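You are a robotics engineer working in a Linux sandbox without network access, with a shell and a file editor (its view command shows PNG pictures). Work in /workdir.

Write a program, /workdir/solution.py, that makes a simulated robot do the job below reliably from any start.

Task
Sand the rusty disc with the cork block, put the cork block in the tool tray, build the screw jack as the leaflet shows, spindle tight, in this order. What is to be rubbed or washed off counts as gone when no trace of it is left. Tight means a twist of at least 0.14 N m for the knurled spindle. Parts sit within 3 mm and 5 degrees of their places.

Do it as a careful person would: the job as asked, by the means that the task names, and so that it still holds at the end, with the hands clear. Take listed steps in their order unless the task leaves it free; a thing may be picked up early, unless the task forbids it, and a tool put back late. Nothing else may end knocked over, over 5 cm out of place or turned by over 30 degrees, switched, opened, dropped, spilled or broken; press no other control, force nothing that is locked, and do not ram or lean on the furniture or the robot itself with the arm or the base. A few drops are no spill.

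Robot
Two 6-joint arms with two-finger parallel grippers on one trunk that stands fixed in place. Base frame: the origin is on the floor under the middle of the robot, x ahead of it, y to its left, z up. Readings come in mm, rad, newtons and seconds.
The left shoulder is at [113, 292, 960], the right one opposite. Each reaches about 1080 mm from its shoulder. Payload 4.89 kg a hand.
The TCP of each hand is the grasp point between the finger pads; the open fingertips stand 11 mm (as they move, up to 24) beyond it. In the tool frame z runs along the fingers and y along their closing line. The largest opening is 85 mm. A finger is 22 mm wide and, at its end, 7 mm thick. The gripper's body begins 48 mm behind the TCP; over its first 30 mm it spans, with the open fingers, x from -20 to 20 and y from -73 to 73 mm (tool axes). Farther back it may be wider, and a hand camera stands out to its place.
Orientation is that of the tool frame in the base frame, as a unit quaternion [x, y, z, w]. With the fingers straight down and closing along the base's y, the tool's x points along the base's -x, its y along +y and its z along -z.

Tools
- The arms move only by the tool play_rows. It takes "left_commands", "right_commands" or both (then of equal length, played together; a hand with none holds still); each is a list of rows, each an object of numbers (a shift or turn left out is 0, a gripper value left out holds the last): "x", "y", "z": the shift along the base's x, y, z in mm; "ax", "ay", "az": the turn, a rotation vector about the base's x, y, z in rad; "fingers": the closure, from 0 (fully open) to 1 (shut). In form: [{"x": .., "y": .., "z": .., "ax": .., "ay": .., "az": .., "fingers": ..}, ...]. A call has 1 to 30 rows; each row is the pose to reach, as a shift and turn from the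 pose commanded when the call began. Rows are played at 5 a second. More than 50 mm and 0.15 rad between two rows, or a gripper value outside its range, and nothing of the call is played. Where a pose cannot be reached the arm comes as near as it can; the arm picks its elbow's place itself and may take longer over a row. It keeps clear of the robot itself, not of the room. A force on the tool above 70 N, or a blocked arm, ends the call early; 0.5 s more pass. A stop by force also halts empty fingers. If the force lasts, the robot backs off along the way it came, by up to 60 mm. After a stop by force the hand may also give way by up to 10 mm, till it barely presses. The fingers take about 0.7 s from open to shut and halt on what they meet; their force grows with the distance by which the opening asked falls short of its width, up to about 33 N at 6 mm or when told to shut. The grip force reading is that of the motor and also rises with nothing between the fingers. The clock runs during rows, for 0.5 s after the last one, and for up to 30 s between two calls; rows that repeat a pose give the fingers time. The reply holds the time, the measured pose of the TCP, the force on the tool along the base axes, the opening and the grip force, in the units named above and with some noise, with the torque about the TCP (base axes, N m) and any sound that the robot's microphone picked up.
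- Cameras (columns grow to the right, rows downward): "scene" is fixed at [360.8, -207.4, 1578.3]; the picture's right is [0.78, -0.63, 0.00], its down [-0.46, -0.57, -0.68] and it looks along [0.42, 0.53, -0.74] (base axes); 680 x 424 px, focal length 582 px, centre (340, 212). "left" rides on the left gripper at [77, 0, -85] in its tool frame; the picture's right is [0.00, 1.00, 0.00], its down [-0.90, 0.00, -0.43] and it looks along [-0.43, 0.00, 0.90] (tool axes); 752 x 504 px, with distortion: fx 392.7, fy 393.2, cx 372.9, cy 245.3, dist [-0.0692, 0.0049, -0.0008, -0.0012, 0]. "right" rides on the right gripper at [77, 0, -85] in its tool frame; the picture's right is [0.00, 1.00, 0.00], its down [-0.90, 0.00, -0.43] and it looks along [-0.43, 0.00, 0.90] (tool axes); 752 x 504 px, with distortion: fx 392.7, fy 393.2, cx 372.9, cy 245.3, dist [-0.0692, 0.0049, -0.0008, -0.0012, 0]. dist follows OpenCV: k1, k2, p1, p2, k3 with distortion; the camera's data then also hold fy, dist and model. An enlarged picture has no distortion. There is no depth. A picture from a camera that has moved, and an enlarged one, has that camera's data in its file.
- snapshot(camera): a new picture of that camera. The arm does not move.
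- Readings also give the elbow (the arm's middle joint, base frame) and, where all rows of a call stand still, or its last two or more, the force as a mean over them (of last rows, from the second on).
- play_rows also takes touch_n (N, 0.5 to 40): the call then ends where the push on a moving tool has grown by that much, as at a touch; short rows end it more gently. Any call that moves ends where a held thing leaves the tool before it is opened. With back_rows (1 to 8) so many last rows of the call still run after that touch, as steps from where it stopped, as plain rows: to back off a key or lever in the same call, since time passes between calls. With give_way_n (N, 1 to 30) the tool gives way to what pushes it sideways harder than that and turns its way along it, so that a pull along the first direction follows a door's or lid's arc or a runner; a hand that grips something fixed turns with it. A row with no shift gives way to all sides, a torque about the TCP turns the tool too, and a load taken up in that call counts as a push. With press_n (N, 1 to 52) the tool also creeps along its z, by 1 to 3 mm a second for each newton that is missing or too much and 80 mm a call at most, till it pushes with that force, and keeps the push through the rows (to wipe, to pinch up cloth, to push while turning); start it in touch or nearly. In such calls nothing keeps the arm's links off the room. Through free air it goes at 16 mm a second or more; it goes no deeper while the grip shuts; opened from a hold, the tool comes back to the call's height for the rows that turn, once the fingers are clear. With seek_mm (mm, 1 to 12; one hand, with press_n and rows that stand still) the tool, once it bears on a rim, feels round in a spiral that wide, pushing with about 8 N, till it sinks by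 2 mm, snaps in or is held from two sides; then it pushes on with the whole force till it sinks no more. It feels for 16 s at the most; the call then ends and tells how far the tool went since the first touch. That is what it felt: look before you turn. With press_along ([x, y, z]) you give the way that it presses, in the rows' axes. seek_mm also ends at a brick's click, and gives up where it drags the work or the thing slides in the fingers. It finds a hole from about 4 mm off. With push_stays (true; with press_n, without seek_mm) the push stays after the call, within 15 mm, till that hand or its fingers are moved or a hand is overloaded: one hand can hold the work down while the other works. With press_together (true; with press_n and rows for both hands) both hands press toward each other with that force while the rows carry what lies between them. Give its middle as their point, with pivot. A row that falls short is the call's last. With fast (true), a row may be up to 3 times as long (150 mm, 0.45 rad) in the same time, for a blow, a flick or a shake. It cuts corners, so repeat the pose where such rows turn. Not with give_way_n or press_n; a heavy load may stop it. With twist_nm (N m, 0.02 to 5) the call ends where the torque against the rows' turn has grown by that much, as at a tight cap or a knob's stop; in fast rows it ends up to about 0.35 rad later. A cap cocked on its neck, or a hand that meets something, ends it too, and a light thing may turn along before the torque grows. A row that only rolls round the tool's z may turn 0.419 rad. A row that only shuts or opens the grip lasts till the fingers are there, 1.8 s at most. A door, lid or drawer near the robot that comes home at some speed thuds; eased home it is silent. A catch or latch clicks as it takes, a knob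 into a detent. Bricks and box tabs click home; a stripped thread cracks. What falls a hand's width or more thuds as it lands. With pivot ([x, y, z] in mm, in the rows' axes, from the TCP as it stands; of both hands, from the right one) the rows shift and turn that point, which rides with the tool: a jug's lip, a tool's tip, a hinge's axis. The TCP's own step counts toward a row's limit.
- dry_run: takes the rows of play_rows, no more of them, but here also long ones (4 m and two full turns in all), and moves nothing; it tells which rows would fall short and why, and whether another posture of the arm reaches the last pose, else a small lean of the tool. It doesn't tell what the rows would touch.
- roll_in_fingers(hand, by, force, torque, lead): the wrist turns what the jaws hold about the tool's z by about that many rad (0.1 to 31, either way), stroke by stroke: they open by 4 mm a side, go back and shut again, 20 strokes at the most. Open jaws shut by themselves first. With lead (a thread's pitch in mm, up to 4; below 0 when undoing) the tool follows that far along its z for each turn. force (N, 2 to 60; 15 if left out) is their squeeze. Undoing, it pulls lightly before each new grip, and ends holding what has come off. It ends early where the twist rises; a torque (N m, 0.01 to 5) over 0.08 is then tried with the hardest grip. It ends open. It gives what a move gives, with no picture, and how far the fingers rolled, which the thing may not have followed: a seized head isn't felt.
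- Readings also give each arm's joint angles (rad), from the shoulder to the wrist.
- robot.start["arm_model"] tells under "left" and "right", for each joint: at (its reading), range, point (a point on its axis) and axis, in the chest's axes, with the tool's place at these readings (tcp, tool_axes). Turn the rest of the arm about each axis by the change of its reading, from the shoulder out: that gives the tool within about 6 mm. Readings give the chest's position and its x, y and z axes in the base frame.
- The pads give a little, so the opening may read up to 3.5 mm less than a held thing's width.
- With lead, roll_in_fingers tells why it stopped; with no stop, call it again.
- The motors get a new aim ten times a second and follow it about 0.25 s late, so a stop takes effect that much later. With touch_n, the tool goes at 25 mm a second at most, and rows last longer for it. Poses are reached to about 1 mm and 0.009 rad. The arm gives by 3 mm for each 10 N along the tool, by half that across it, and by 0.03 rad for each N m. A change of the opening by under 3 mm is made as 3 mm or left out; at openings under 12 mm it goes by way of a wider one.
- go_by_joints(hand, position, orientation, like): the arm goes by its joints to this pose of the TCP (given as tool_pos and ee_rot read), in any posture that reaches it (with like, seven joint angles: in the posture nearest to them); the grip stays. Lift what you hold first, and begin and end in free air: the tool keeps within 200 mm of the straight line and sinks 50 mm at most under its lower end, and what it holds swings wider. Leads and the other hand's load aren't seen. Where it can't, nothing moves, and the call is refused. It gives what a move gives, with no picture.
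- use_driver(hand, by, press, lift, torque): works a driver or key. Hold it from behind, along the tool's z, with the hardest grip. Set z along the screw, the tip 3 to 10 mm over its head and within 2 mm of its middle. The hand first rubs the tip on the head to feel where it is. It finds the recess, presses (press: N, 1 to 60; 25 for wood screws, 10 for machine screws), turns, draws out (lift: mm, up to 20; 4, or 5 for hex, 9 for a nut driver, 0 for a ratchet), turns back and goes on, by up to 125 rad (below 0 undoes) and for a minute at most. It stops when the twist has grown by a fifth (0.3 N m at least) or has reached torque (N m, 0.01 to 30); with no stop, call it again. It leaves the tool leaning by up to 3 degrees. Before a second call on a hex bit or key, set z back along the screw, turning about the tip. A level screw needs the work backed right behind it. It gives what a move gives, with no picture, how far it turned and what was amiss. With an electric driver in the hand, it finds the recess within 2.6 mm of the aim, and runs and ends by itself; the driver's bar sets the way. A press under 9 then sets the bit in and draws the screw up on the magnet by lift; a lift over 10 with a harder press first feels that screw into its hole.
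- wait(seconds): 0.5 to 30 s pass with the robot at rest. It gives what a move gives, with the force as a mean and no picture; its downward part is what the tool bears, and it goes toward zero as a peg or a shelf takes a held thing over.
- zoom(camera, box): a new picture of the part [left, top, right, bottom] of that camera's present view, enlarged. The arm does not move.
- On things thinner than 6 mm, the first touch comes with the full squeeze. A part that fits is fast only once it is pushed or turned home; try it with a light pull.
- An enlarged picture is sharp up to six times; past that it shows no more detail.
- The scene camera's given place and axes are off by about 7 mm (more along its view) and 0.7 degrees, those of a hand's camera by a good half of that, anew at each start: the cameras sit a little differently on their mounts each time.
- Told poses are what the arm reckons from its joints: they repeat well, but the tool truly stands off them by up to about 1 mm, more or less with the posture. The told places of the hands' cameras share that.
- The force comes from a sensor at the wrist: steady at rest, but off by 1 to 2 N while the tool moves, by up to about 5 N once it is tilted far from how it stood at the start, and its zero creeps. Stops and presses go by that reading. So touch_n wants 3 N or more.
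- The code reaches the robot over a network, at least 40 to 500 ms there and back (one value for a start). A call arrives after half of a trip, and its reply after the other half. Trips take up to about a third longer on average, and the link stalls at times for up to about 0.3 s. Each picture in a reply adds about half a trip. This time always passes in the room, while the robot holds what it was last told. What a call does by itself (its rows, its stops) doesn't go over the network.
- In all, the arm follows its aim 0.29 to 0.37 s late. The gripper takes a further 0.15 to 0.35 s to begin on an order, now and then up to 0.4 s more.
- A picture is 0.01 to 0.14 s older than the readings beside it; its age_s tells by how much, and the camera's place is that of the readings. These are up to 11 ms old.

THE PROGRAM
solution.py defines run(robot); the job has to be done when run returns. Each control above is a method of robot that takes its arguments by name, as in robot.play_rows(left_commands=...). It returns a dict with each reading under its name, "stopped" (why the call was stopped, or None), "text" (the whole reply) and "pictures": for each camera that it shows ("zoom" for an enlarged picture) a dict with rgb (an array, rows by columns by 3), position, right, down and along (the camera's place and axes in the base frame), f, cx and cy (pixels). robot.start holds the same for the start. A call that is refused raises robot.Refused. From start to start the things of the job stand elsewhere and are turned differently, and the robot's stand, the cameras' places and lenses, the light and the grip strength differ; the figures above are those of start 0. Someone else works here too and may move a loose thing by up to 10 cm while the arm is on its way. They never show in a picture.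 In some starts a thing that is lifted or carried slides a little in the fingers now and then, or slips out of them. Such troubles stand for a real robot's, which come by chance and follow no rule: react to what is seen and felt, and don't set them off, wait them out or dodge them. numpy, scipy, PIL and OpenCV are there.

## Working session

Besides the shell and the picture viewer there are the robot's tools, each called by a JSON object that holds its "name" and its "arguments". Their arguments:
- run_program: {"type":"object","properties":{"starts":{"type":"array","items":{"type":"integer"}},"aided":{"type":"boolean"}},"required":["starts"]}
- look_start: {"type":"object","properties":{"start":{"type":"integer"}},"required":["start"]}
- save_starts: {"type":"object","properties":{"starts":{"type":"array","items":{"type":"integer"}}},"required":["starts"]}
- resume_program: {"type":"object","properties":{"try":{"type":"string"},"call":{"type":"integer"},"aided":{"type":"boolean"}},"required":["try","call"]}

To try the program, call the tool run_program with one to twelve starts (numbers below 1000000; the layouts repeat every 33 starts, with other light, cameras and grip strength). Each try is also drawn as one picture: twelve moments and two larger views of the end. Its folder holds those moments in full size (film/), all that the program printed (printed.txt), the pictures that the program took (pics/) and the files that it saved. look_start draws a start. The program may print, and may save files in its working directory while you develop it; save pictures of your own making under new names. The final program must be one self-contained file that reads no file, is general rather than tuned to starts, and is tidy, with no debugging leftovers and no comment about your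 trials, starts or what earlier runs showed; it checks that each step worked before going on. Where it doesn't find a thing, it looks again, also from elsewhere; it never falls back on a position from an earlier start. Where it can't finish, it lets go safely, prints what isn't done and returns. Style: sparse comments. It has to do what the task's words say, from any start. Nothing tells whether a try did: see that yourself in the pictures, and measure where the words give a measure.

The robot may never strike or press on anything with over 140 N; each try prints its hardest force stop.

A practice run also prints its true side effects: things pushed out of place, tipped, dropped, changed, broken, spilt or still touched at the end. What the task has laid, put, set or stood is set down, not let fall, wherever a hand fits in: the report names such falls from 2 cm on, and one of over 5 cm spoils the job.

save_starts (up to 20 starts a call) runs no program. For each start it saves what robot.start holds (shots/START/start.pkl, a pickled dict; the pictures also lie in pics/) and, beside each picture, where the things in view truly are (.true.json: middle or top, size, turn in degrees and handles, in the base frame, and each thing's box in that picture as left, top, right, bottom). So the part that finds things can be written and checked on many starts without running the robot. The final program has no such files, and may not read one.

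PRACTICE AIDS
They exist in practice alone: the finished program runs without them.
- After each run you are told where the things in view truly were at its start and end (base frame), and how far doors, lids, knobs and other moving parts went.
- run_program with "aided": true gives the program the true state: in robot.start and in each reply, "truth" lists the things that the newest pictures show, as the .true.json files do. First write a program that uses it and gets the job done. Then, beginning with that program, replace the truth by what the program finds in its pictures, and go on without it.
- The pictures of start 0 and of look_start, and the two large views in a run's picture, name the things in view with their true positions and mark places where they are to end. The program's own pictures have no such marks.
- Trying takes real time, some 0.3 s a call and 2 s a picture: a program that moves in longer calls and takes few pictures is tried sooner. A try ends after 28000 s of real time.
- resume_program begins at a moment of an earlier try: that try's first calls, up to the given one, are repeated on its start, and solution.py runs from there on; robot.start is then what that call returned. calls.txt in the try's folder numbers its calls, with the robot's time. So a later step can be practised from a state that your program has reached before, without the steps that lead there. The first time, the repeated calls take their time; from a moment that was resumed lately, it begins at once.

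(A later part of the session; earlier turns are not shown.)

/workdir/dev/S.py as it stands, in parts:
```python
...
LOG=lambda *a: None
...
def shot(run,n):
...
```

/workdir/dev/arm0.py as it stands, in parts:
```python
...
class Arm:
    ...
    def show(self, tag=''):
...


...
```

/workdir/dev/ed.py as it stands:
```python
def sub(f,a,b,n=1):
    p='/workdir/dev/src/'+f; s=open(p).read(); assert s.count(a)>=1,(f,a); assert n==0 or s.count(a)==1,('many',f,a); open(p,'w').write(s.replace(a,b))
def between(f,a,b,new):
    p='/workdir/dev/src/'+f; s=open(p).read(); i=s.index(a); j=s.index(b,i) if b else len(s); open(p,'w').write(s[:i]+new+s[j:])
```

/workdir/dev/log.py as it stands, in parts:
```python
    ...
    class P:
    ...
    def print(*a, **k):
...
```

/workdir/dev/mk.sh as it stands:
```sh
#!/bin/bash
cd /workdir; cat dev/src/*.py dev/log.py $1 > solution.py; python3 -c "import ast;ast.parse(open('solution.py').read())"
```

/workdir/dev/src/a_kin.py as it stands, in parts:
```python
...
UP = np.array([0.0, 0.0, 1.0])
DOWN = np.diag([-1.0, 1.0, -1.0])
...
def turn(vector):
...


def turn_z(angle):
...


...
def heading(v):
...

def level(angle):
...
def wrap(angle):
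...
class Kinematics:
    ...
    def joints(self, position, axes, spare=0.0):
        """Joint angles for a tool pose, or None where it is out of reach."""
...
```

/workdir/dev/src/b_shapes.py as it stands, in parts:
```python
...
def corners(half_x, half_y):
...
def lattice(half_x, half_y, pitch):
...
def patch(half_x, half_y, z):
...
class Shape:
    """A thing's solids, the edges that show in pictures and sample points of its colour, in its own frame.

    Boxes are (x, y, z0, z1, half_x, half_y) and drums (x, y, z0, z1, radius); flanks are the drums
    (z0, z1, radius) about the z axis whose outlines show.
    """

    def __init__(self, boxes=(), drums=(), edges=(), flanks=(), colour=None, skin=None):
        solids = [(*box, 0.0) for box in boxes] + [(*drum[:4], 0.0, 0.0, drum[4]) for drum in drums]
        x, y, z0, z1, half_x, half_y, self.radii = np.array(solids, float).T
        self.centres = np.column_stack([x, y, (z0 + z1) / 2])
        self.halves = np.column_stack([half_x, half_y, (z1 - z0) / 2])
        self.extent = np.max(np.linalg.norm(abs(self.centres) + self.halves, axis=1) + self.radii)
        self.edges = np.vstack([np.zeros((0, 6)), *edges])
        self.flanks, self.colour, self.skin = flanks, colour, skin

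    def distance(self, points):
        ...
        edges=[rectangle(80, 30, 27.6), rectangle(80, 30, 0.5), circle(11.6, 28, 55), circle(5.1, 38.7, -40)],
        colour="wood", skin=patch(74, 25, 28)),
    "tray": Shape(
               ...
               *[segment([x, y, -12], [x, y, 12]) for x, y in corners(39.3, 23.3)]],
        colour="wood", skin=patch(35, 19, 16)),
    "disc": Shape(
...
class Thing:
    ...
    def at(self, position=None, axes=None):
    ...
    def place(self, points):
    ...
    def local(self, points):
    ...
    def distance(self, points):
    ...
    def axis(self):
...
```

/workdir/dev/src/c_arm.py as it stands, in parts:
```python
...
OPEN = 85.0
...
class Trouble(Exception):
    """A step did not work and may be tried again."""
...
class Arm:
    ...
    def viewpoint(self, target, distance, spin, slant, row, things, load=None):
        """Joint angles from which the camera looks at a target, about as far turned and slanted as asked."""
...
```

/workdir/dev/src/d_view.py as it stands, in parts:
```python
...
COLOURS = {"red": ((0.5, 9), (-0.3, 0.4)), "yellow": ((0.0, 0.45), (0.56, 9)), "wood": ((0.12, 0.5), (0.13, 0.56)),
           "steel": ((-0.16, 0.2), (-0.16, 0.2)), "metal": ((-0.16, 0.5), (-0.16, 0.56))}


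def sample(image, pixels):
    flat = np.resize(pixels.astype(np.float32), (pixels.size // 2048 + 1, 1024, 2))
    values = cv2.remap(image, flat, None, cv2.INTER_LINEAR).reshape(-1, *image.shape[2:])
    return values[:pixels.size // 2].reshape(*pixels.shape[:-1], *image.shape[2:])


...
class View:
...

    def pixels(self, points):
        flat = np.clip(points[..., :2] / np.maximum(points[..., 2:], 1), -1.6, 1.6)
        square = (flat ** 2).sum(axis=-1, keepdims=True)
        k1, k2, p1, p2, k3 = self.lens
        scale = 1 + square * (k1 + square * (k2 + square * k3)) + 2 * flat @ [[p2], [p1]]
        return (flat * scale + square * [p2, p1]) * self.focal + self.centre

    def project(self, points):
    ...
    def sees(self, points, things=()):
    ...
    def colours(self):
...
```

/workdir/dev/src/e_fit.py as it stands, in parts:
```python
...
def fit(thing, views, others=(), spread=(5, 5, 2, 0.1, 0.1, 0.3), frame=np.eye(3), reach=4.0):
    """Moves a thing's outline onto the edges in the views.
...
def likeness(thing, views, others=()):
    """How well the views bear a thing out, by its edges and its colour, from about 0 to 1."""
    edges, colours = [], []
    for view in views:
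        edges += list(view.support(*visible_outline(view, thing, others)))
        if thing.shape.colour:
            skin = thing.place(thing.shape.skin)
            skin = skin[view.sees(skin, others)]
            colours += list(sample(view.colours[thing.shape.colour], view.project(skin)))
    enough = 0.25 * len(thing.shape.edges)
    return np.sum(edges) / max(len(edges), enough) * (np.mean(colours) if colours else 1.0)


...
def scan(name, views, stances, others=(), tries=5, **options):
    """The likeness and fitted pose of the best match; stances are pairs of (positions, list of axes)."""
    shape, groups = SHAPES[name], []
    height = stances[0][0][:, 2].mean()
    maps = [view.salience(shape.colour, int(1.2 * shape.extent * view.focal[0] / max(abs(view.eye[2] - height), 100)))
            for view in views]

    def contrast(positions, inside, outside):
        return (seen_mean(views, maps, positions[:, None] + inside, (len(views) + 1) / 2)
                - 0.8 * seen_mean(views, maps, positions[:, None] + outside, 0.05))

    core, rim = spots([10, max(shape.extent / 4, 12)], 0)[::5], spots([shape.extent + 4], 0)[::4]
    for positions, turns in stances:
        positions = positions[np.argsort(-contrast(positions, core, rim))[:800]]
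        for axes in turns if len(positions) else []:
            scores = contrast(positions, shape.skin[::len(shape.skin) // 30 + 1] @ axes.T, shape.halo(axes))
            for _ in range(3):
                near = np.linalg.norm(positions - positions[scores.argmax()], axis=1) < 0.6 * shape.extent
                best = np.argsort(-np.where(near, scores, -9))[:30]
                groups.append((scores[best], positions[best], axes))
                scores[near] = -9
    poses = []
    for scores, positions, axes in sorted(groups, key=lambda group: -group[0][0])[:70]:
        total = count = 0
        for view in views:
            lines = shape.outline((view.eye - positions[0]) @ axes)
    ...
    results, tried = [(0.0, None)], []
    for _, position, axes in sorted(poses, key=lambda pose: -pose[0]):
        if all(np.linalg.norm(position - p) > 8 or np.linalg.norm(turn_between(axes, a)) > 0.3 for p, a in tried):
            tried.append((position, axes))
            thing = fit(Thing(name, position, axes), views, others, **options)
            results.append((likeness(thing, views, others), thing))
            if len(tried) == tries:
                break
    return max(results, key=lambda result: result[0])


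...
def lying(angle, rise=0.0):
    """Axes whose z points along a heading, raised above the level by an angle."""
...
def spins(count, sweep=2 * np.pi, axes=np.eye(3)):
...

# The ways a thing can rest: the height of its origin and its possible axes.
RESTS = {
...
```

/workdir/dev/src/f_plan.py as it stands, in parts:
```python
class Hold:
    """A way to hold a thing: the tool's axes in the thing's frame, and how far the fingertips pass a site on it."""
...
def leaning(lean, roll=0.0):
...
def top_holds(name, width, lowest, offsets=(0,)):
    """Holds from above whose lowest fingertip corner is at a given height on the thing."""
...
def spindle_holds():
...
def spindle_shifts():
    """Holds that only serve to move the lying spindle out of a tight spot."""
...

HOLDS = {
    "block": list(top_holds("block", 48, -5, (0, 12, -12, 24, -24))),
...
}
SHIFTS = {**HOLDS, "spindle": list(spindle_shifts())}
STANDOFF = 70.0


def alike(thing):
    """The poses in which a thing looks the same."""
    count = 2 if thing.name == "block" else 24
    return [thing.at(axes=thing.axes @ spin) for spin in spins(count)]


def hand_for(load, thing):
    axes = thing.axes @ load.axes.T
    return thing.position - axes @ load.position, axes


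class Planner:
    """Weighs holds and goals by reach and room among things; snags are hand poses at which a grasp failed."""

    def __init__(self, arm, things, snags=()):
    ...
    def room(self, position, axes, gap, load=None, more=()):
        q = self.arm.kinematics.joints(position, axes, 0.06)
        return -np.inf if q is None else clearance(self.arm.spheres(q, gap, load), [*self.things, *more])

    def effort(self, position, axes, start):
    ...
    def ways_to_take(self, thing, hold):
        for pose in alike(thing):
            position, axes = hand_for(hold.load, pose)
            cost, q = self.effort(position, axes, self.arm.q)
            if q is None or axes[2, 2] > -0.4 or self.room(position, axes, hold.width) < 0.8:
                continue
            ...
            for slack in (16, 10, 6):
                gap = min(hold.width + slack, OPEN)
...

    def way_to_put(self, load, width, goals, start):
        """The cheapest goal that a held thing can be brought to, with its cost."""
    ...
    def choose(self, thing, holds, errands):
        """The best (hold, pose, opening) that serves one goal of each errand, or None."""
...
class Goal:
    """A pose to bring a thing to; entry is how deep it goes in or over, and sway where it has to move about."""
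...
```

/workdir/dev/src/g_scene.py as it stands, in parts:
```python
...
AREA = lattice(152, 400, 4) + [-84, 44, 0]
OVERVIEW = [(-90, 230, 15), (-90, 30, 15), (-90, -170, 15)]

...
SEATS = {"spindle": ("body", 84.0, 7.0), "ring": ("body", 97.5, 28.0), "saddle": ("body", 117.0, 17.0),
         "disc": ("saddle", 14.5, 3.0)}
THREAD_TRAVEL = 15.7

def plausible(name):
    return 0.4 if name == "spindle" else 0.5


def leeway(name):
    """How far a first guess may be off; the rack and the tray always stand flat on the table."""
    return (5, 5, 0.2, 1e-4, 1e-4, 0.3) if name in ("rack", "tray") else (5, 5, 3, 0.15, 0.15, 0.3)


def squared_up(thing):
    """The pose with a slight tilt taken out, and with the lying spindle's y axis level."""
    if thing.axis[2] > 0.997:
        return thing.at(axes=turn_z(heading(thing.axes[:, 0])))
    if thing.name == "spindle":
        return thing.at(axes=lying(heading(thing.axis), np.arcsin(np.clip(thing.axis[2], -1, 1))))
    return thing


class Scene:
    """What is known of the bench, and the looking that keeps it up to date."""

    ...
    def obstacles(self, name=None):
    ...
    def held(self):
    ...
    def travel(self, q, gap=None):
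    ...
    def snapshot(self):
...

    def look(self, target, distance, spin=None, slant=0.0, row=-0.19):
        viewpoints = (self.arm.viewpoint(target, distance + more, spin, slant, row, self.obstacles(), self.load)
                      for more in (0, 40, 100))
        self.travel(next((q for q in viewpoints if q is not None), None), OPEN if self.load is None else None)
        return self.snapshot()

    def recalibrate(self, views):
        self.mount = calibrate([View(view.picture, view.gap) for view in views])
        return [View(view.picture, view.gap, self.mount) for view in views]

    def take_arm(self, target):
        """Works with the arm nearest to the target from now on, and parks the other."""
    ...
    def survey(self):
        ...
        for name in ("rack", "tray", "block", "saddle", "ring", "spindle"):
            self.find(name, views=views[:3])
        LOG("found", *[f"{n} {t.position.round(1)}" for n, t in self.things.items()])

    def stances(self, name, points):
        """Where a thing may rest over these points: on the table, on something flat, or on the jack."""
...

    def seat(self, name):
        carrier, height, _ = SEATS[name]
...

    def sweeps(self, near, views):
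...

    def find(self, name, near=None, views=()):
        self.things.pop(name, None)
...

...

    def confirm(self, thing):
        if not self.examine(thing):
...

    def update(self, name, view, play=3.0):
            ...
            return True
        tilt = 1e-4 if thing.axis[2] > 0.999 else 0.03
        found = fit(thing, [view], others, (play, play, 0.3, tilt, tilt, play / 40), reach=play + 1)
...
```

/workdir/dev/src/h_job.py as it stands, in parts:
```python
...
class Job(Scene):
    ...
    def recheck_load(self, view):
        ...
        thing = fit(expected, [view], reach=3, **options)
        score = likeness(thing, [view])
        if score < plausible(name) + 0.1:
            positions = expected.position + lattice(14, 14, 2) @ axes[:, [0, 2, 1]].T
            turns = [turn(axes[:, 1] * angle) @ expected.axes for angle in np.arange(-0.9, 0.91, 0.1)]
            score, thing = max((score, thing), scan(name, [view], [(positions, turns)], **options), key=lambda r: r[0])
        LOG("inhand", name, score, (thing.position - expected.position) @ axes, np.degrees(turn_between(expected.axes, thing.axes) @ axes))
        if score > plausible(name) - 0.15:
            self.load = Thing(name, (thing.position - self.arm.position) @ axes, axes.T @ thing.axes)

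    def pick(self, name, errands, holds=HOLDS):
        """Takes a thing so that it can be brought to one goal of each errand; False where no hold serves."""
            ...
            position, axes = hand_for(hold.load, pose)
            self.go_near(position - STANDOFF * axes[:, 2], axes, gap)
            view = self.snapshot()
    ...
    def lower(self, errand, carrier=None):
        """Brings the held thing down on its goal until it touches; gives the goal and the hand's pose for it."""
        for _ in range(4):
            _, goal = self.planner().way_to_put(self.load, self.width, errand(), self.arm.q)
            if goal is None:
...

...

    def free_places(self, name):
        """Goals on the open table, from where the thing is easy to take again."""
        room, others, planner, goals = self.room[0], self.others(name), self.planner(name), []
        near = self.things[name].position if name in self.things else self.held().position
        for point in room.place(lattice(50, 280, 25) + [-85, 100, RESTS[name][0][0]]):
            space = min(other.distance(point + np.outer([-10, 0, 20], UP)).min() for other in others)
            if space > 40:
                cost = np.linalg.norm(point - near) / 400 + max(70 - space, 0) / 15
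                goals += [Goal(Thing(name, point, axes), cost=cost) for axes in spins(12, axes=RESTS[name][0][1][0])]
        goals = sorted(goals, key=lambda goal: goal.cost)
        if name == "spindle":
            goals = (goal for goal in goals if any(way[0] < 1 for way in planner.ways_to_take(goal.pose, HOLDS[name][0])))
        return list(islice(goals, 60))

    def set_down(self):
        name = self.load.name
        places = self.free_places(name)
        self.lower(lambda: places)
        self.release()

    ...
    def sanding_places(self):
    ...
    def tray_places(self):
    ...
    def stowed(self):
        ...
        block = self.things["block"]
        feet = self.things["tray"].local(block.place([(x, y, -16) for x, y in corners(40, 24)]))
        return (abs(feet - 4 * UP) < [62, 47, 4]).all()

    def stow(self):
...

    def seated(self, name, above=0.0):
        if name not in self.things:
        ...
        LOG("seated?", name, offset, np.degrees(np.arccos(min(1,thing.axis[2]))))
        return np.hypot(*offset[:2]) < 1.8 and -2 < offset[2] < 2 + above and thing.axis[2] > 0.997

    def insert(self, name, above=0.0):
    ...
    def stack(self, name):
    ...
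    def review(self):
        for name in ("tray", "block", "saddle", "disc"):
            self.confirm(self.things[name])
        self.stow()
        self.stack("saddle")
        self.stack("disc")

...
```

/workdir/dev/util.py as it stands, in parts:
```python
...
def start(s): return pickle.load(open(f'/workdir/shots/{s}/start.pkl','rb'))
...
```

View /workdir/dev/m.png

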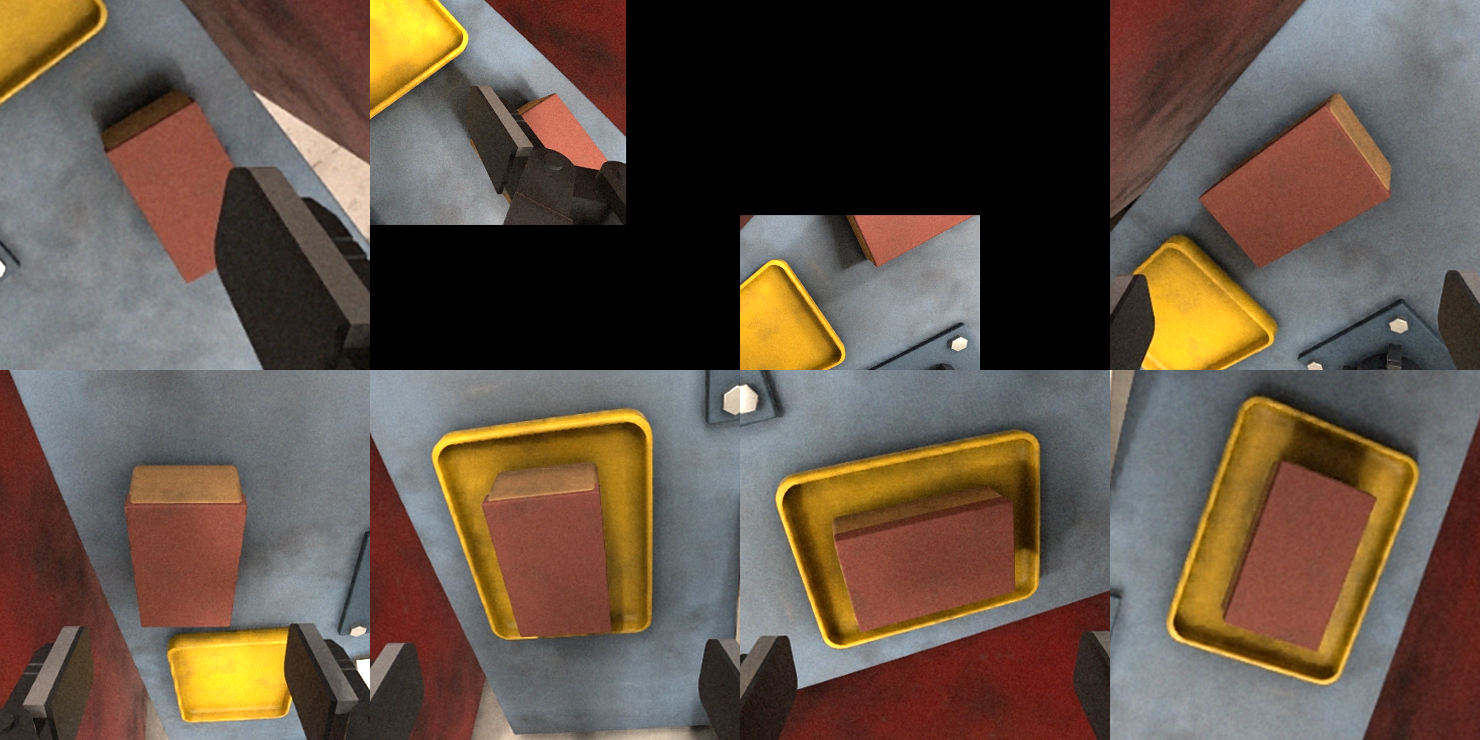

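```bash
cd /workdir/dev && python3 - <<'EOF'
from ed import *
# shapes
sub('b_shapes.py','''    Boxes are (x, y, z0, z1, half_x, half_y) and drums (x, y, z0, z1, radius); flanks are the drums
    (z0, z1, radius) about the z axis whose outlines show.
    """

    def __init__(self, boxes=(), drums=(), edges=(), flanks=(), colour=None, skin=None):''','''    Boxes are (x, y, z0, z1, half_x, half_y) and drums (x, y, z0, z1, radius); flanks are the drums
    (z0, z1, radius) about the z axis whose outlines show. Faces are (colour, points) that count where
    they are seen; twin is a turn that leaves the outline much the same.
    """

    def __init__(self, boxes=(), drums=(), edges=(), flanks=(), colour=None, skin=None, faces=(), twin=None):''')
sub('b_shapes.py','self.flanks, self.colour, self.skin = flanks, colour, skin','self.flanks, self.colour, self.skin, self.faces, self.twin = flanks, colour, skin, faces, twin')
sub('b_shapes.py','colour="wood", skin=patch(74, 25, 28)),','colour="wood", skin=patch(74, 25, 28), twin=turn_z(np.pi)),')
sub('b_shapes.py','''        colour="wood", skin=patch(35, 19, 16)),''','''        colour="brown", skin=np.vstack([patch(35, 19, 11)[::2], patch(35, 19, -11)[1::2]]),
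        faces=[("wood", patch(35, 19, 16)), ("brick", patch(35, 19, -16))], twin=turn([np.pi, 0, 0])),''')
sub('d_view.py','''           "steel":''','''           "brick": ((0.38, 0.7), (0.03, 0.28)), "brown": ((0.12, 0.7), (0.1, 0.56)),
           "steel":''')
sub('d_view.py','''    def pixels(self''','''    def hide(self, thing):
        hull = cv2.convexHull(self.project(thing.place(thing.shape.edges[:, :3])).astype(np.int32))
        cv2.fillConvexPoly(self.free, hull, 0)
        cv2.polylines(self.free, [hull], True, 0, 30)

    def pixels(self''')
between('e_fit.py','        if thing.shape.colour:','    enough =','''        for colour, points in [(thing.shape.colour, thing.shape.skin), *thing.shape.faces]:
            cover = others if points is thing.shape.skin else [thing, *others]
            points = thing.place(points)
            colours += list(sample(view.colours[colour], view.project(points[view.sees(points, cover)])))
''')
sub('e_fit.py','''    height = stances[0][0][:, 2].mean()
''','''    stances = [(positions, turns) for positions, turns in stances if len(positions)]
    height = stances[0][0][:, 2].mean() if stances else 0.0
''')
sub('e_fit.py','for axes in turns if len(positions) else []:','for axes in turns:')
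sub('e_fit.py','''    return max(results, key=lambda result: result[0])
''','''    score, thing = max(results, key=lambda result: result[0])
    if thing and shape.twin is not None:
        twin = fit(thing.at(axes=thing.axes @ shape.twin), views, others, **options)
        score, thing = max((score, thing), (likeness(twin, views, others), twin), key=lambda result: result[0])
    return score, thing
''')
between('e_fit.py','# The ways a thing can rest',None,'''# The ways a thing can rest, the usual one first: the height of its origin and its possible axes.
RESTS = {
    "holder": [(0, spins(12, np.pi / 2))],
    "rack": [(0, spins(72))],
    "tray": [(0, spins(30, np.pi))],
    "block": [(16, spins(24, np.pi)), (24, spins(18, np.pi, turn([np.pi / 2, 0, 0]))), (40, spins(12, np.pi, lying(0)))],
    "disc": [(3.5, spins(1))],
    "ring": [(5.5, spins(1)), (16, spins(12, np.pi, lying(0)))],
    "saddle": [(14, spins(1)), (14, [DOWN]), (19.7, spins(18, axes=lying(0, 0.71))), (29, spins(18, axes=lying(0)))],
    "spindle": [(20, [axes for rise in (0, 0.43, -0.45) for axes in spins(30, axes=lying(0, rise))]), (31, spins(1))],
}
''')
# plan
sub('f_plan.py','''HOLDS = {''','''def round_holds(name, width, site, bite, closing=np.eye(3)):
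    """Holds from all sides about one closing line, to turn a thing that has tumbled."""
    for lean, roll in product(np.linspace(-np.pi, np.pi, 24, endpoint=False), (0, np.pi)):
        yield Hold(name, 0.5, site, closing @ leaning(lean, roll), width, bite)


HOLDS = {''')
sub('f_plan.py','''SHIFTS = {**HOLDS, "spindle": list(spindle_shifts())}
''','''SHIFTS = {
    "block": [*HOLDS["block"][:5], *round_holds("block", 48, 0 * UP, 3),
              *round_holds("block", 32, 0 * UP, 3, turn([np.pi / 2, 0, 0]))],
    "disc": HOLDS["disc"],
    "ring": [*HOLDS["ring"], *round_holds("ring", 32, 0 * UP, 3)],
    "saddle": [*HOLDS["saddle"], *round_holds("saddle", 58, 8 * UP, 4)],
    "spindle": [*spindle_shifts(), *HOLDS["spindle"][10:]],
}

# How a thing is set down on the table, and how it is left on the way to that: height, axes, cost.
LAYS = {
    "block": [(16, np.eye(3), 0), (40, lying(0), 6)],
    "disc": [(3.5, np.eye(3), 0)],
    "ring": [(5.5, np.eye(3), 0)],
    "saddle": [(14, np.eye(3), 0), (19.7, lying(0, 0.71), 6), (25.8, lying(0, 0.37), 8)],
    "spindle": [(20, lying(0), 0), (31, np.eye(3), 8)],
}
''')
sub('f_plan.py','''        q = self.arm.kinematics.joints(position, axes, 0.06)
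        if q is None:
            return np.inf, None''','''        q = self.arm.kinematics.joints(position, axes, 0.06) if axes[2, 2] < -0.3 else None
        if q is None:
            return np.inf, None''')
sub('f_plan.py','if q is None or axes[2, 2] > -0.4 or self.room','if q is None or self.room')
between('h_job.py','    def free_places','    def set_down','''    def free_places(self, name):
        """Goals on the open table, from where the thing is easy to take again."""
        room, others, planner, sites, goals = self.room[0], self.others(name), self.planner(name), [], []
        near = self.things[name].position if name in self.things else self.held().position
        for point in room.place(lattice(50, 280, 25) + [-85, 100, 0]):
            space = min(other.distance(point + np.outer([5, 20, 40], UP)).min() for other in others)
            if space > 40:
                sites.append((np.linalg.norm(point - near) / 400 + max(70 - space, 0) / 15, point))
        for height, axes, cost in LAYS[name]:
            options = (Goal(Thing(name, point + height * UP, spin), cost=cost + more)
                       for more, point in sorted(sites, key=lambda site: site[0]) for spin in spins(12, axes=axes))
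            if name == "spindle" and cost == 0:
                options = (goal for goal in options
                           if any(way[0] < 1 for way in planner.ways_to_take(goal.pose, HOLDS[name][0])))
            goals += islice(options, 60 if name == "spindle" else 120)
        return goals

''')
sub('h_job.py','''        for _ in range(3):
            if self.pick(name, errands):''','''        for _ in range(4):
            if self.pick(name, errands):''')
between('h_job.py','        score = likeness(thing, [view])\n','        LOG("inhand"','''        score = likeness(thing, [view])
        if score < CREDIBLE[name]:
            positions = expected.position + lattice(14, 14, 2) @ axes[:, [0, 2, 1]].T
            turns = [turn(axes[:, 1] * angle) @ expected.axes for angle in np.arange(-0.9, 0.91, 0.1)]
            score, thing = max((score, thing), scan(name, [view], [(positions, turns)], **options), key=lambda r: r[0])
''')
sub('h_job.py','if score > plausible(name) - 0.15:','if score > CREDIBLE[name] - 0.25:')
sub('h_job.py','''        feet = self.things["tray"].local(block.place([(x, y, -16) for x, y in corners(40, 24)]))
        return (abs(feet - 4 * UP) < [62, 47, 4]).all()''','''        feet = self.things["tray"].local(block.place([(x, y, -16) for x, y in corners(40, 24)]))
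        LOG("stowed?", feet.mean(axis=0), abs(feet - 4 * UP).max(axis=0))
        return (abs(feet - 4 * UP) < [62, 47, 4]).all()''')
sub('h_job.py','-2 < offset[2] < 2 + above','abs(offset[2]) < 2.5')
sub('h_job.py','def seated(self, name, above=0.0):','def seated(self, name):')
# scene
between('g_scene.py','AREA =','OVERVIEW','AREA = lattice(196, 432, 4) + [-36, 92, 0]\n')
sub('g_scene.py','"disc": ("saddle", 14.5, 3.0)}','"disc": ("saddle", 13.8, 3.0)}')
between('g_scene.py','\n\ndef plausible','\n\ndef leeway','''
# The likeness from which a match is believed.
CREDIBLE = {"rack": 0.6, "tray": 0.65, "block": 0.65, "disc": 0.6, "ring": 0.6, "saddle": 0.6, "spindle": 0.42}
''')
between('g_scene.py','def squared_up','class Scene','''def squared_up(thing):
    """The pose with a slight tilt taken out, and with a round thing's y axis level."""
    up = thing.axes[2]
    if abs(up).max() > 0.997 and (thing.name == "block" or abs(up).argmax() == 2):
        return thing.at(axes=thing.axes @ turn(np.cross(up.round(), up)))
    if thing.name == "block":
        return thing
    return thing.at(axes=lying(heading(thing.axis), np.arcsin(up[2])))


''')
between('g_scene.py','    def look(','    def recalibrate','''    def look(self, target, distance, spin=None, slant=0.0, row=-0.19):
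        row = row if self.load is None else -0.42
        viewpoints = (self.arm.viewpoint(target, distance + more, spin, slant, row, self.obstacles(), self.load)
                      for more in (0, 40, 100))
        self.travel(next((q for q in viewpoints if q is not None), None), OPEN if self.load is None else None)
        view = self.snapshot()
        if self.load is not None:
            view.hide(self.held())
        return view

''')
between('g_scene.py','    def stances','    def seat','''    def stances(self, name, points, tumbled=True):
        """Where a thing may rest over these points: on the table, on something flat, or on the jack."""
        ground = np.column_stack([points[:, :2], np.full(len(points), self.room[0].position[2])])
        floors, others = np.zeros(len(points)), self.others(name)
        for height, other in product((4, 20, 28, 35), others if name in HOLDS else []):
            floors[other.distance(ground + (height - 1) * UP) < 0] = height
        stances = []
        for height, turns in RESTS[name][:None if tumbled else 1]:
            positions = ground + np.outer(floors + height, UP)
            room = np.min([other.distance(positions) for other in [*others, *self.room[1:2]]], axis=0)
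            stances.append((positions[room > min(height / 2, 10) - 3], turns))
        if name in SEATS and SEATS[name][0] in self.things:
            stances.append((self.seat(name).position + np.outer(np.arange(0, 32, 3), UP), spins(1)))
        return stances

''')
between('g_scene.py','    def find(','    def confirm','''    def find(self, name, near=None, first=()):
        self.things.pop(name, None)
        self.missing[name] = near
        for views in self.sweeps(near, first):
            stances = self.stances(name, self.room[0].place(AREA), views is not first)
            score, thing = scan(name, views, stances, self.others(), spread=leeway(name))
            LOG("find", name, score, thing and thing.position, thing and thing.axes[2])
            if score > CREDIBLE[name] + 0.07 and len(views) > 1:
                self.note(thing, views)
            elif score < CREDIBLE[name] / 2 or not self.examine(thing):
                continue
            del self.missing[name]
            return
        raise Trouble(f"the {name} is not to be seen")

    def note(self, thing, views):
        thing = squared_up(thing)
        if abs(thing.axes[2]).max() > 0.9999:
            spread = (2, 2, leeway(thing.name)[2], 1e-4, 1e-4, 0.1)
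            thing = fit(thing, views, self.others(thing.name), spread, reach=2)
        self.things[thing.name] = thing

    def examine(self, thing):
        """Looks closely from two sides, and notes the thing if it is about where it is expected."""
        name, others = thing.name, self.others(thing.name)
        self.things[name] = thing
        spin = wrap(heading(-self.arm.axes[:, 0]) - heading(thing.position - self.arm.kinematics.base))
        views = [self.look(thing.position, 200, s, 0.4, row=-0.05) for s in (spin, spin - np.copysign(1.8, spin))]
        del self.things[name]
        found = fit(thing, views, others, leeway(name))
        score = likeness(found, views, others)
        if score < CREDIBLE[name] + 0.15:
            rival = scan(name, views, self.stances(name, thing.position + lattice(21, 21, 3)), others, spread=leeway(name))
            score, found = max((score, found), rival, key=lambda result: result[0])
        LOG("examine", name, score, found.position, found.position - thing.position, found.axes[2])
        if score > CREDIBLE[name]:
            self.note(found, views)
        return score > CREDIBLE[name]

''')
between('g_scene.py','        tilt = 1e-4 if',None,'''        tilt = 1e-4 if abs(thing.axes[2]).max() > 0.9999 and name != "spindle" else 0.03
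        found = fit(thing, [view], others, (play, play, 0.3, tilt, tilt, play / 40), reach=play + 1)
        score = likeness(found, [view], others)
        LOG("update", name, score, found.position - thing.position)
        if score < CREDIBLE.get(name, 0.6) - 0.12:
            return False
        self.things[name] = squared_up(found)
        return True
''')
sub('g_scene.py','self.find(name, views=views[:3])','self.find(name, first=views[:3])')
sub('h_job.py','''        for name in ("tray", "block", "saddle", "disc"):
            self.confirm(self.things[name])
        self.stow()
        self.stack("saddle")
        self.stack("disc")''','''        for name in ("tray", "block", "disc"):
            self.confirm(self.things[name])
        self.stow()
        self.stack("disc")''')
EOF
cd ..; sed -i 's/sample(image, pixels)://' /dev/null; dev/mk.sh; python3 - <<'EOF'
import sys; sys.path.insert(0,'dev')
from S import *
d='/workdir/runs/016_start13/s'
class R:
    def __init__(s,st): s.start=st
J=Job(R(start(13))); st=shot(d,112)[1]; J.things=st['things']; J.room=st['room']; J.things.pop('block')
for ns in ([102],[110,112],[134,136]):
    V=[shot(d,n)[0] for n in ns]; t0=time.time()
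    sc,t=scan('block',V,J.stances('block',J.room[0].place(AREA)),J.others(),spread=leeway('block')); print(sc,t.position,t.axes[2],time.time()-t0)
    if ns[0]==110: b=squared_up(t)
J.things['block']=b
for i in range(3):
    t0=time.time(); p=J.planner('block').choose(J.things['block'],HOLDS['block'],[J.tray_places()]); print('direct',p)
    if p: break
    pl=J.free_places('block'); h,pose,gap=J.planner('block').choose(J.things['block'],SHIFTS['block'],[pl])
    c,g=J.planner('block').way_to_put(h.load,h.width,pl,J.arm.q); print(hand_for(h.load,pose)[1][:,2],hand_for(h.load,g.pose)[1][:,2],c,g.pose.position,g.pose.axes[2],time.time()-t0); J.things['block']=g.pose
for name,h0,ax in (('block',24,turn([np.pi/2,0,0])),('saddle',14,DOWN),('saddle',19.7,lying(1,.71)),('saddle',29,lying(2)),('ring',16,lying(1)),('spindle',31,np.eye(3))):
    old=J.things[name]; J.things[name]=Thing(name,J.room[0].place([-120,-30,h0]),ax); print(name)
    if name!='block': J.things['block']=J.tray_places()[0].pose
    for i in range(3):
        er=[J.tray_places()] if name=='block' else [[Goal(p,SEATS[name][2]) for p in alike(J.seat(name).at(J.seat(name).position+15*UP*(name=='spindle')))]]
        t0=time.time(); p=J.planner(name).choose(J.things[name],HOLDS[name],er); print('  direct',p and hand_for(p[0].load,p[1])[1][:,2])
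        if p: break
        pl=J.free_places(name); p=J.planner(name).choose(J.things[name],SHIFTS[name],[pl])
        if not p: print('  FAIL'); break
        h,pose,gap=p
        c,g=J.planner(name).way_to_put(h.load,h.width,pl,J.arm.q); print('  ',hand_for(h.load,pose)[1][:,2],hand_for(h.load,g.pose)[1][:,2],c,g.pose.position,g.pose.axes[2],time.time()-t0); J.things[name]=g.pose
        if name=='saddle' and abs(g.pose.axis[2]-.36)<.05: J.things[name]=Thing(name,g.pose.position-6*UP,lying(heading(g.pose.axis),.71))
    J.things[name]=old
EOF
```

```text
0.9362515713368241 [799.64 -13.38 755.97] [-0.03 -0.   -1.  ] 0.8190979957580566
0.9393753275701878 [799.33 -13.76 755.89] [ 0. -0. -1.] 1.3216593265533447
0.9276288198569443 [947.1    7.42 760.22] [-0.01 -0.   -1.  ] 1.382859468460083
direct None
[ 0.7  -0.09 -0.71] [-0.35 -0.61 -0.71] 6.442975893144286 [735.28  80.62 779.89] [-1.  0.  0.] 0.15769219398498535
direct None
[ 0.25  0.43 -0.87] [-0.43 -0.75 -0.5 ] 0.5471319967139385 [735.32 155.62 755.89] [0. 0. 1.] 0.6687126159667969
direct (<S.Hold object at 0x7f2b97e9ab70>, <S.Thing object at 0x7f2b97bb6890>, 64)
block
  direct None
   [-0.5   0.   -0.87] [ 0.75  0.43 -0.5 ] 6.327486869591354 [735.37 230.62 779.89] [-1.  0.  0.] 0.12279486656188965
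  direct None
   [-0.35  0.61 -0.71] [ 0.61  0.35 -0.71] 0.30197705999055874 [735.37 230.62 755.89] [0. 0. 1.] 0.7081820964813232
  direct [ 0.32  0.19 -0.93]
saddle
  direct None
  FAIL
saddle
  direct [-0.41 -0.64 -0.65]
saddle
  direct None
   [-0.19 -0.63 -0.75] [-0.43 -0.75 -0.5 ] 0.2798741216785373 [735.37 230.62 753.89] [0. 0. 1.] 1.0871226787567139
  direct [ 0.  0. -1.]
ring
  direct None
  FAIL
spindle
  direct [ 0.  0. -1.]sed: couldn't edit /dev/null: not a regular file
```

```bash
cd /workdir/dev && python3 - <<'EOF'
from ed import *
between('f_plan.py','def top_holds','def spindle_holds','''def top_holds(name, width, lowest, leans=(0, 0.2, 0.38, 0.55, 0.75), offsets=(0,), frame=np.eye(3)):
    """Holds from above, in a frame on the thing, whose lowest fingertip corner is at a given height."""
    for lean, side, offset in product(leans, (1, -1), offsets):
        axes = leaning(side * lean)
        corner = [offset + side * np.interp(lean, (0, 0.2, 0.55, 1.1), (11, 6, 3, -3)), 0, lowest]
        if lean or side > 0:
            yield Hold(name, 4 * lean + abs(offset) / 15, frame @ (corner + 11 * side * axes[:, 0]), frame @ axes, width)


''')
between('f_plan.py','def round_holds','# How a thing is set','''STEEP = (0.55, 0.75, 0.95, 1.15)
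HOLDS = {
    "block": [*top_holds("block", 48, -5, offsets=(0, 12, -12, 24, -24))],
    "disc": [*top_holds("disc", 50, -1.5)],
    "ring": [*top_holds("ring", 32, -3)],
    "saddle": [*top_holds("saddle", 58, -3)],
    "spindle": [*spindle_holds()],
}
SHIFTS = {
    "block": [*top_holds("block", 48, -5), *top_holds("block", 48, -5, STEEP, frame=DOWN),
              *top_holds("block", 32, -5, STEEP, frame=turn([np.pi / 2, 0, 0]))],
    "disc": HOLDS["disc"],
    "ring": HOLDS["ring"],
    "saddle": [*HOLDS["saddle"], *top_holds("saddle", 58, -12, STEEP, frame=DOWN)],
    "spindle": [*spindle_shifts(), *top_holds("spindle", 40, -5)],
}

''')
EOF
cd ..; cat > dev/t17.py <<'EOF'
from S import *
d='/workdir/runs/016_start13/s'
class R:
    def __init__(s,st): s.start=st
J=Job(R(start(13))); st=shot(d,112)[1]; J.things=st['things']; J.room=st['room']
for name,h0,ax in (('block',16,DOWN),('block',24,turn([np.pi/2,0,0])),('block',40,lying(1)),('saddle',14,DOWN),('saddle',19.7,lying(1,.71)),('saddle',29,lying(2)),('ring',16,lying(1)),('ring',16,lying(4)),('spindle',31,np.eye(3))):
    old=J.things[name]; J.things[name]=Thing(name,J.room[0].place([-130,-30,h0]),ax); print(name)
    if name!='block': J.things['block']=J.tray_places()[0].pose
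    for i in range(4):
        er=[J.tray_places(),J.sanding_places()] if name=='block' else [[Goal(p,SEATS[name][2]) for p in alike(J.seat(name).at(J.seat(name).position+15*UP*(name=='spindle')))]]
        t0=time.time(); p=J.planner(name).choose(J.things[name],HOLDS[name],er)
        if p: print('  direct',p and hand_for(p[0].load,p[1])[1][:,2]); break
        pl=J.free_places(name); p=J.planner(name).choose(J.things[name],SHIFTS[name],[pl])
        if not p: print('  FAIL'); break
        h,pose,gap=p
        c,g=J.planner(name).way_to_put(h.load,h.width,pl,J.arm.q); print('  ',hand_for(h.load,pose)[1][:,2],hand_for(h.load,g.pose)[1][:,2],c,g.pose.position,g.pose.axes[2],time.time()-t0); J.things[name]=g.pose
        if name=='saddle' and abs(g.pose.axis[2]-.36)<.05: J.things[name]=Thing(name,g.pose.position-6*UP,lying(heading(g.pose.axis),.71))
    J.things[name]=old
EOF
python3 dev/t17.py; dev/mk.sh
```

```text
block
   [-0.52  0.   -0.85] [ 0.74  0.43 -0.52] 6.279833583881336 [735.37 230.62 779.89] [-1.  0.  0.] 0.06310772895812988
   [ 0.74  0.43 -0.52] [ 0.74  0.43 -0.52] 6.3379259473457354 [735.37 230.62 779.89] [-1.  0.  0.] 0.1900486946105957
   [ 0.74  0.43 -0.52] [ 0.74  0.43 -0.52] 6.3379259473457354 [735.37 230.62 779.89] [-1.  0.  0.] 0.19079089164733887
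   [ 0.74  0.43 -0.52] [ 0.74  0.43 -0.52] 6.3379259473457354 [735.37 230.62 779.89] [-1.  0.  0.] 0.19086694717407227
block
  FAIL
block
  direct [-0.46 -0.72 -0.52]
saddle
   [ 0.46  0.79 -0.41] [ 0.62  0.36 -0.7 ] 8.238929854219998 [735.37 230.62 765.69] [-0.93  0.    0.36] 0.7318038940429688
  direct [-0.56 -0.26 -0.78]
saddle
  direct [-0.41 -0.64 -0.65]
saddle
   [-0.17  0.37 -0.91] [ 0.62  0.36 -0.7 ] 8.275334377199512 [735.37 230.62 765.69] [-0.93  0.    0.36] 0.46567583084106445
  direct [-0.56 -0.26 -0.78]
ring
  FAIL
ring
  direct [ 0.56  0.65 -0.52]
spindle
  direct [ 0.  0. -1.]
```

```bash
cd /workdir/dev && python3 - <<'EOF'
from ed import *
between('f_plan.py','# How a thing is set','STANDOFF','''# How a thing may be left on the table: its height, axes and cost, and the holds that are to take it next.
LAYS = {
    "block": [(16, np.eye(3), 0, HOLDS["block"][:1]), (40, lying(0), 6, [*top_holds("block", 48, -5, [0.75])])],
    "disc": [(3.5, np.eye(3), 0, HOLDS["disc"][:1])],
    "ring": [(5.5, np.eye(3), 0, HOLDS["ring"][:1])],
    "saddle": [(14, np.eye(3), 0, HOLDS["saddle"][:1]), (25.8, lying(0, 0.37), 6, HOLDS["saddle"][-2:])],
    "spindle": [(20, lying(0), 0, HOLDS["spindle"][:1]), (31, np.eye(3), 8, SHIFTS["spindle"][8:9])],
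}
''')
sub('f_plan.py','''[*top_holds("block", 48, -5), *top_holds("block", 48, -5, STEEP, frame=DOWN),''','''[*top_holds("block", 48, -5, (0, 0.3, *STEEP)), *top_holds("block", 48, -5, STEEP, frame=DOWN),''')
between('f_plan.py','    count = 2 if','\n\ndef hand_for','''    turns = spins(2 if thing.name == "block" else 24)
    return [thing.at(axes=thing.axes @ spin) for spin in turns + (spins(24, axes=DOWN) if thing.name == "ring" else [])]
''')
between('h_job.py','        for height, axes, cost in LAYS','        return goals','''        for height, axes, cost, holds in LAYS[name]:
            options = (Goal(Thing(name, point + height * UP, spin), cost=cost + more)
                       for more, point in sorted(sites, key=lambda site: site[0]) for spin in spins(12, axes=axes))
            goals += islice((goal for goal in options if any(
                way[0] < 1.2 for hold in holds for way in planner.ways_to_take(goal.pose, hold))), 80)
''')
EOF
cd ..; python3 dev/t17.py; python3 - <<'EOF'
import sys; sys.path.insert(0,'dev')
from S import *
d='/workdir/runs/016_start13/s'
class R:
    def __init__(s,st): s.start=st
J=Job(R(start(13))); st=shot(d,112)[1]; J.things=st['things']; J.room=st['room']
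b=J.things['block']=Thing('block',J.room[0].place([-130,-30,24]),turn([np.pi/2,0,0])); P=J.planner('block'); pl=J.free_places('block')
for h in SHIFTS['block'][-8:]:
    print(h.cost,[(hand_for(h.load,p)[1][:,2].round(2),round(P.room(*hand_for(h.load,p),48),1)) for p in alike(b)],len(list(P.ways_to_take(b,h))),P.way_to_put(h.load,h.width,pl,J.arm.q)[0])
EOF
```

```text
block
   [-0.52  0.   -0.85] [-0.43 -0.74 -0.52] 6.330129870270547 [735.37 230.62 779.89] [-1.  0.  0.] 1.20601487159729
  direct [ 0.43  0.74 -0.52]
block
  FAIL
block
  direct [-0.46 -0.72 -0.52]
saddle
   [ 0.46  0.79 -0.41] [ 0.62  0.36 -0.7 ] 6.238929854219998 [735.37 230.62 765.69] [-0.93  0.    0.36] 1.6865968704223633
  direct [-0.56 -0.26 -0.78]
saddle
  direct [-0.41 -0.64 -0.65]
saddle
   [-0.17  0.37 -0.91] [ 0.62  0.36 -0.7 ] 6.2753343771995125 [735.37 230.62 765.69] [-0.93  0.    0.36] 1.428905963897705
  direct [-0.56 -0.26 -0.78]
ring
  direct [ 0.46  0.72 -0.52]
ring
  direct [ 0.56  0.65 -0.52]
spindle
  direct [ 0.  0. -1.]
2.2 [(array([-0.52,  0.  ,  0.85]), -inf), (array([ 0.52, -0.  , -0.85]), -inf)] 0 inf
2.2 [(array([0.52, 0.  , 0.85]), -inf), (array([-0.52,  0.  , -0.85]), -inf)] 0 6.333570109969739
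3.0 [(array([-0.68,  0.  ,  0.73]), -inf), (array([ 0.68, -0.  , -0.73]), -inf)] 0 inf
3.0 [(array([0.68, 0.  , 0.73]), -inf), (array([-0.68,  0.  , -0.73]), -inf)] 0 6.274209885743737
3.8 [(array([-0.81,  0.  ,  0.58]), -inf), (array([ 0.81, -0.  , -0.58]), -inf)] 0 inf
3.8 [(array([0.81, 0.  , 0.58]), -inf), (array([-0.81,  0.  , -0.58]), -inf)] 0 6.2175651237555165
4.6 [(array([-0.91,  0.  ,  0.41]), -inf), (array([ 0.91, -0.  , -0.41]), -inf)] 0 inf
4.6 [(array([0.91, 0.  , 0.41]), -inf), (array([-0.91,  0.  , -0.41]), -inf)] 0 6.19752515097212
```

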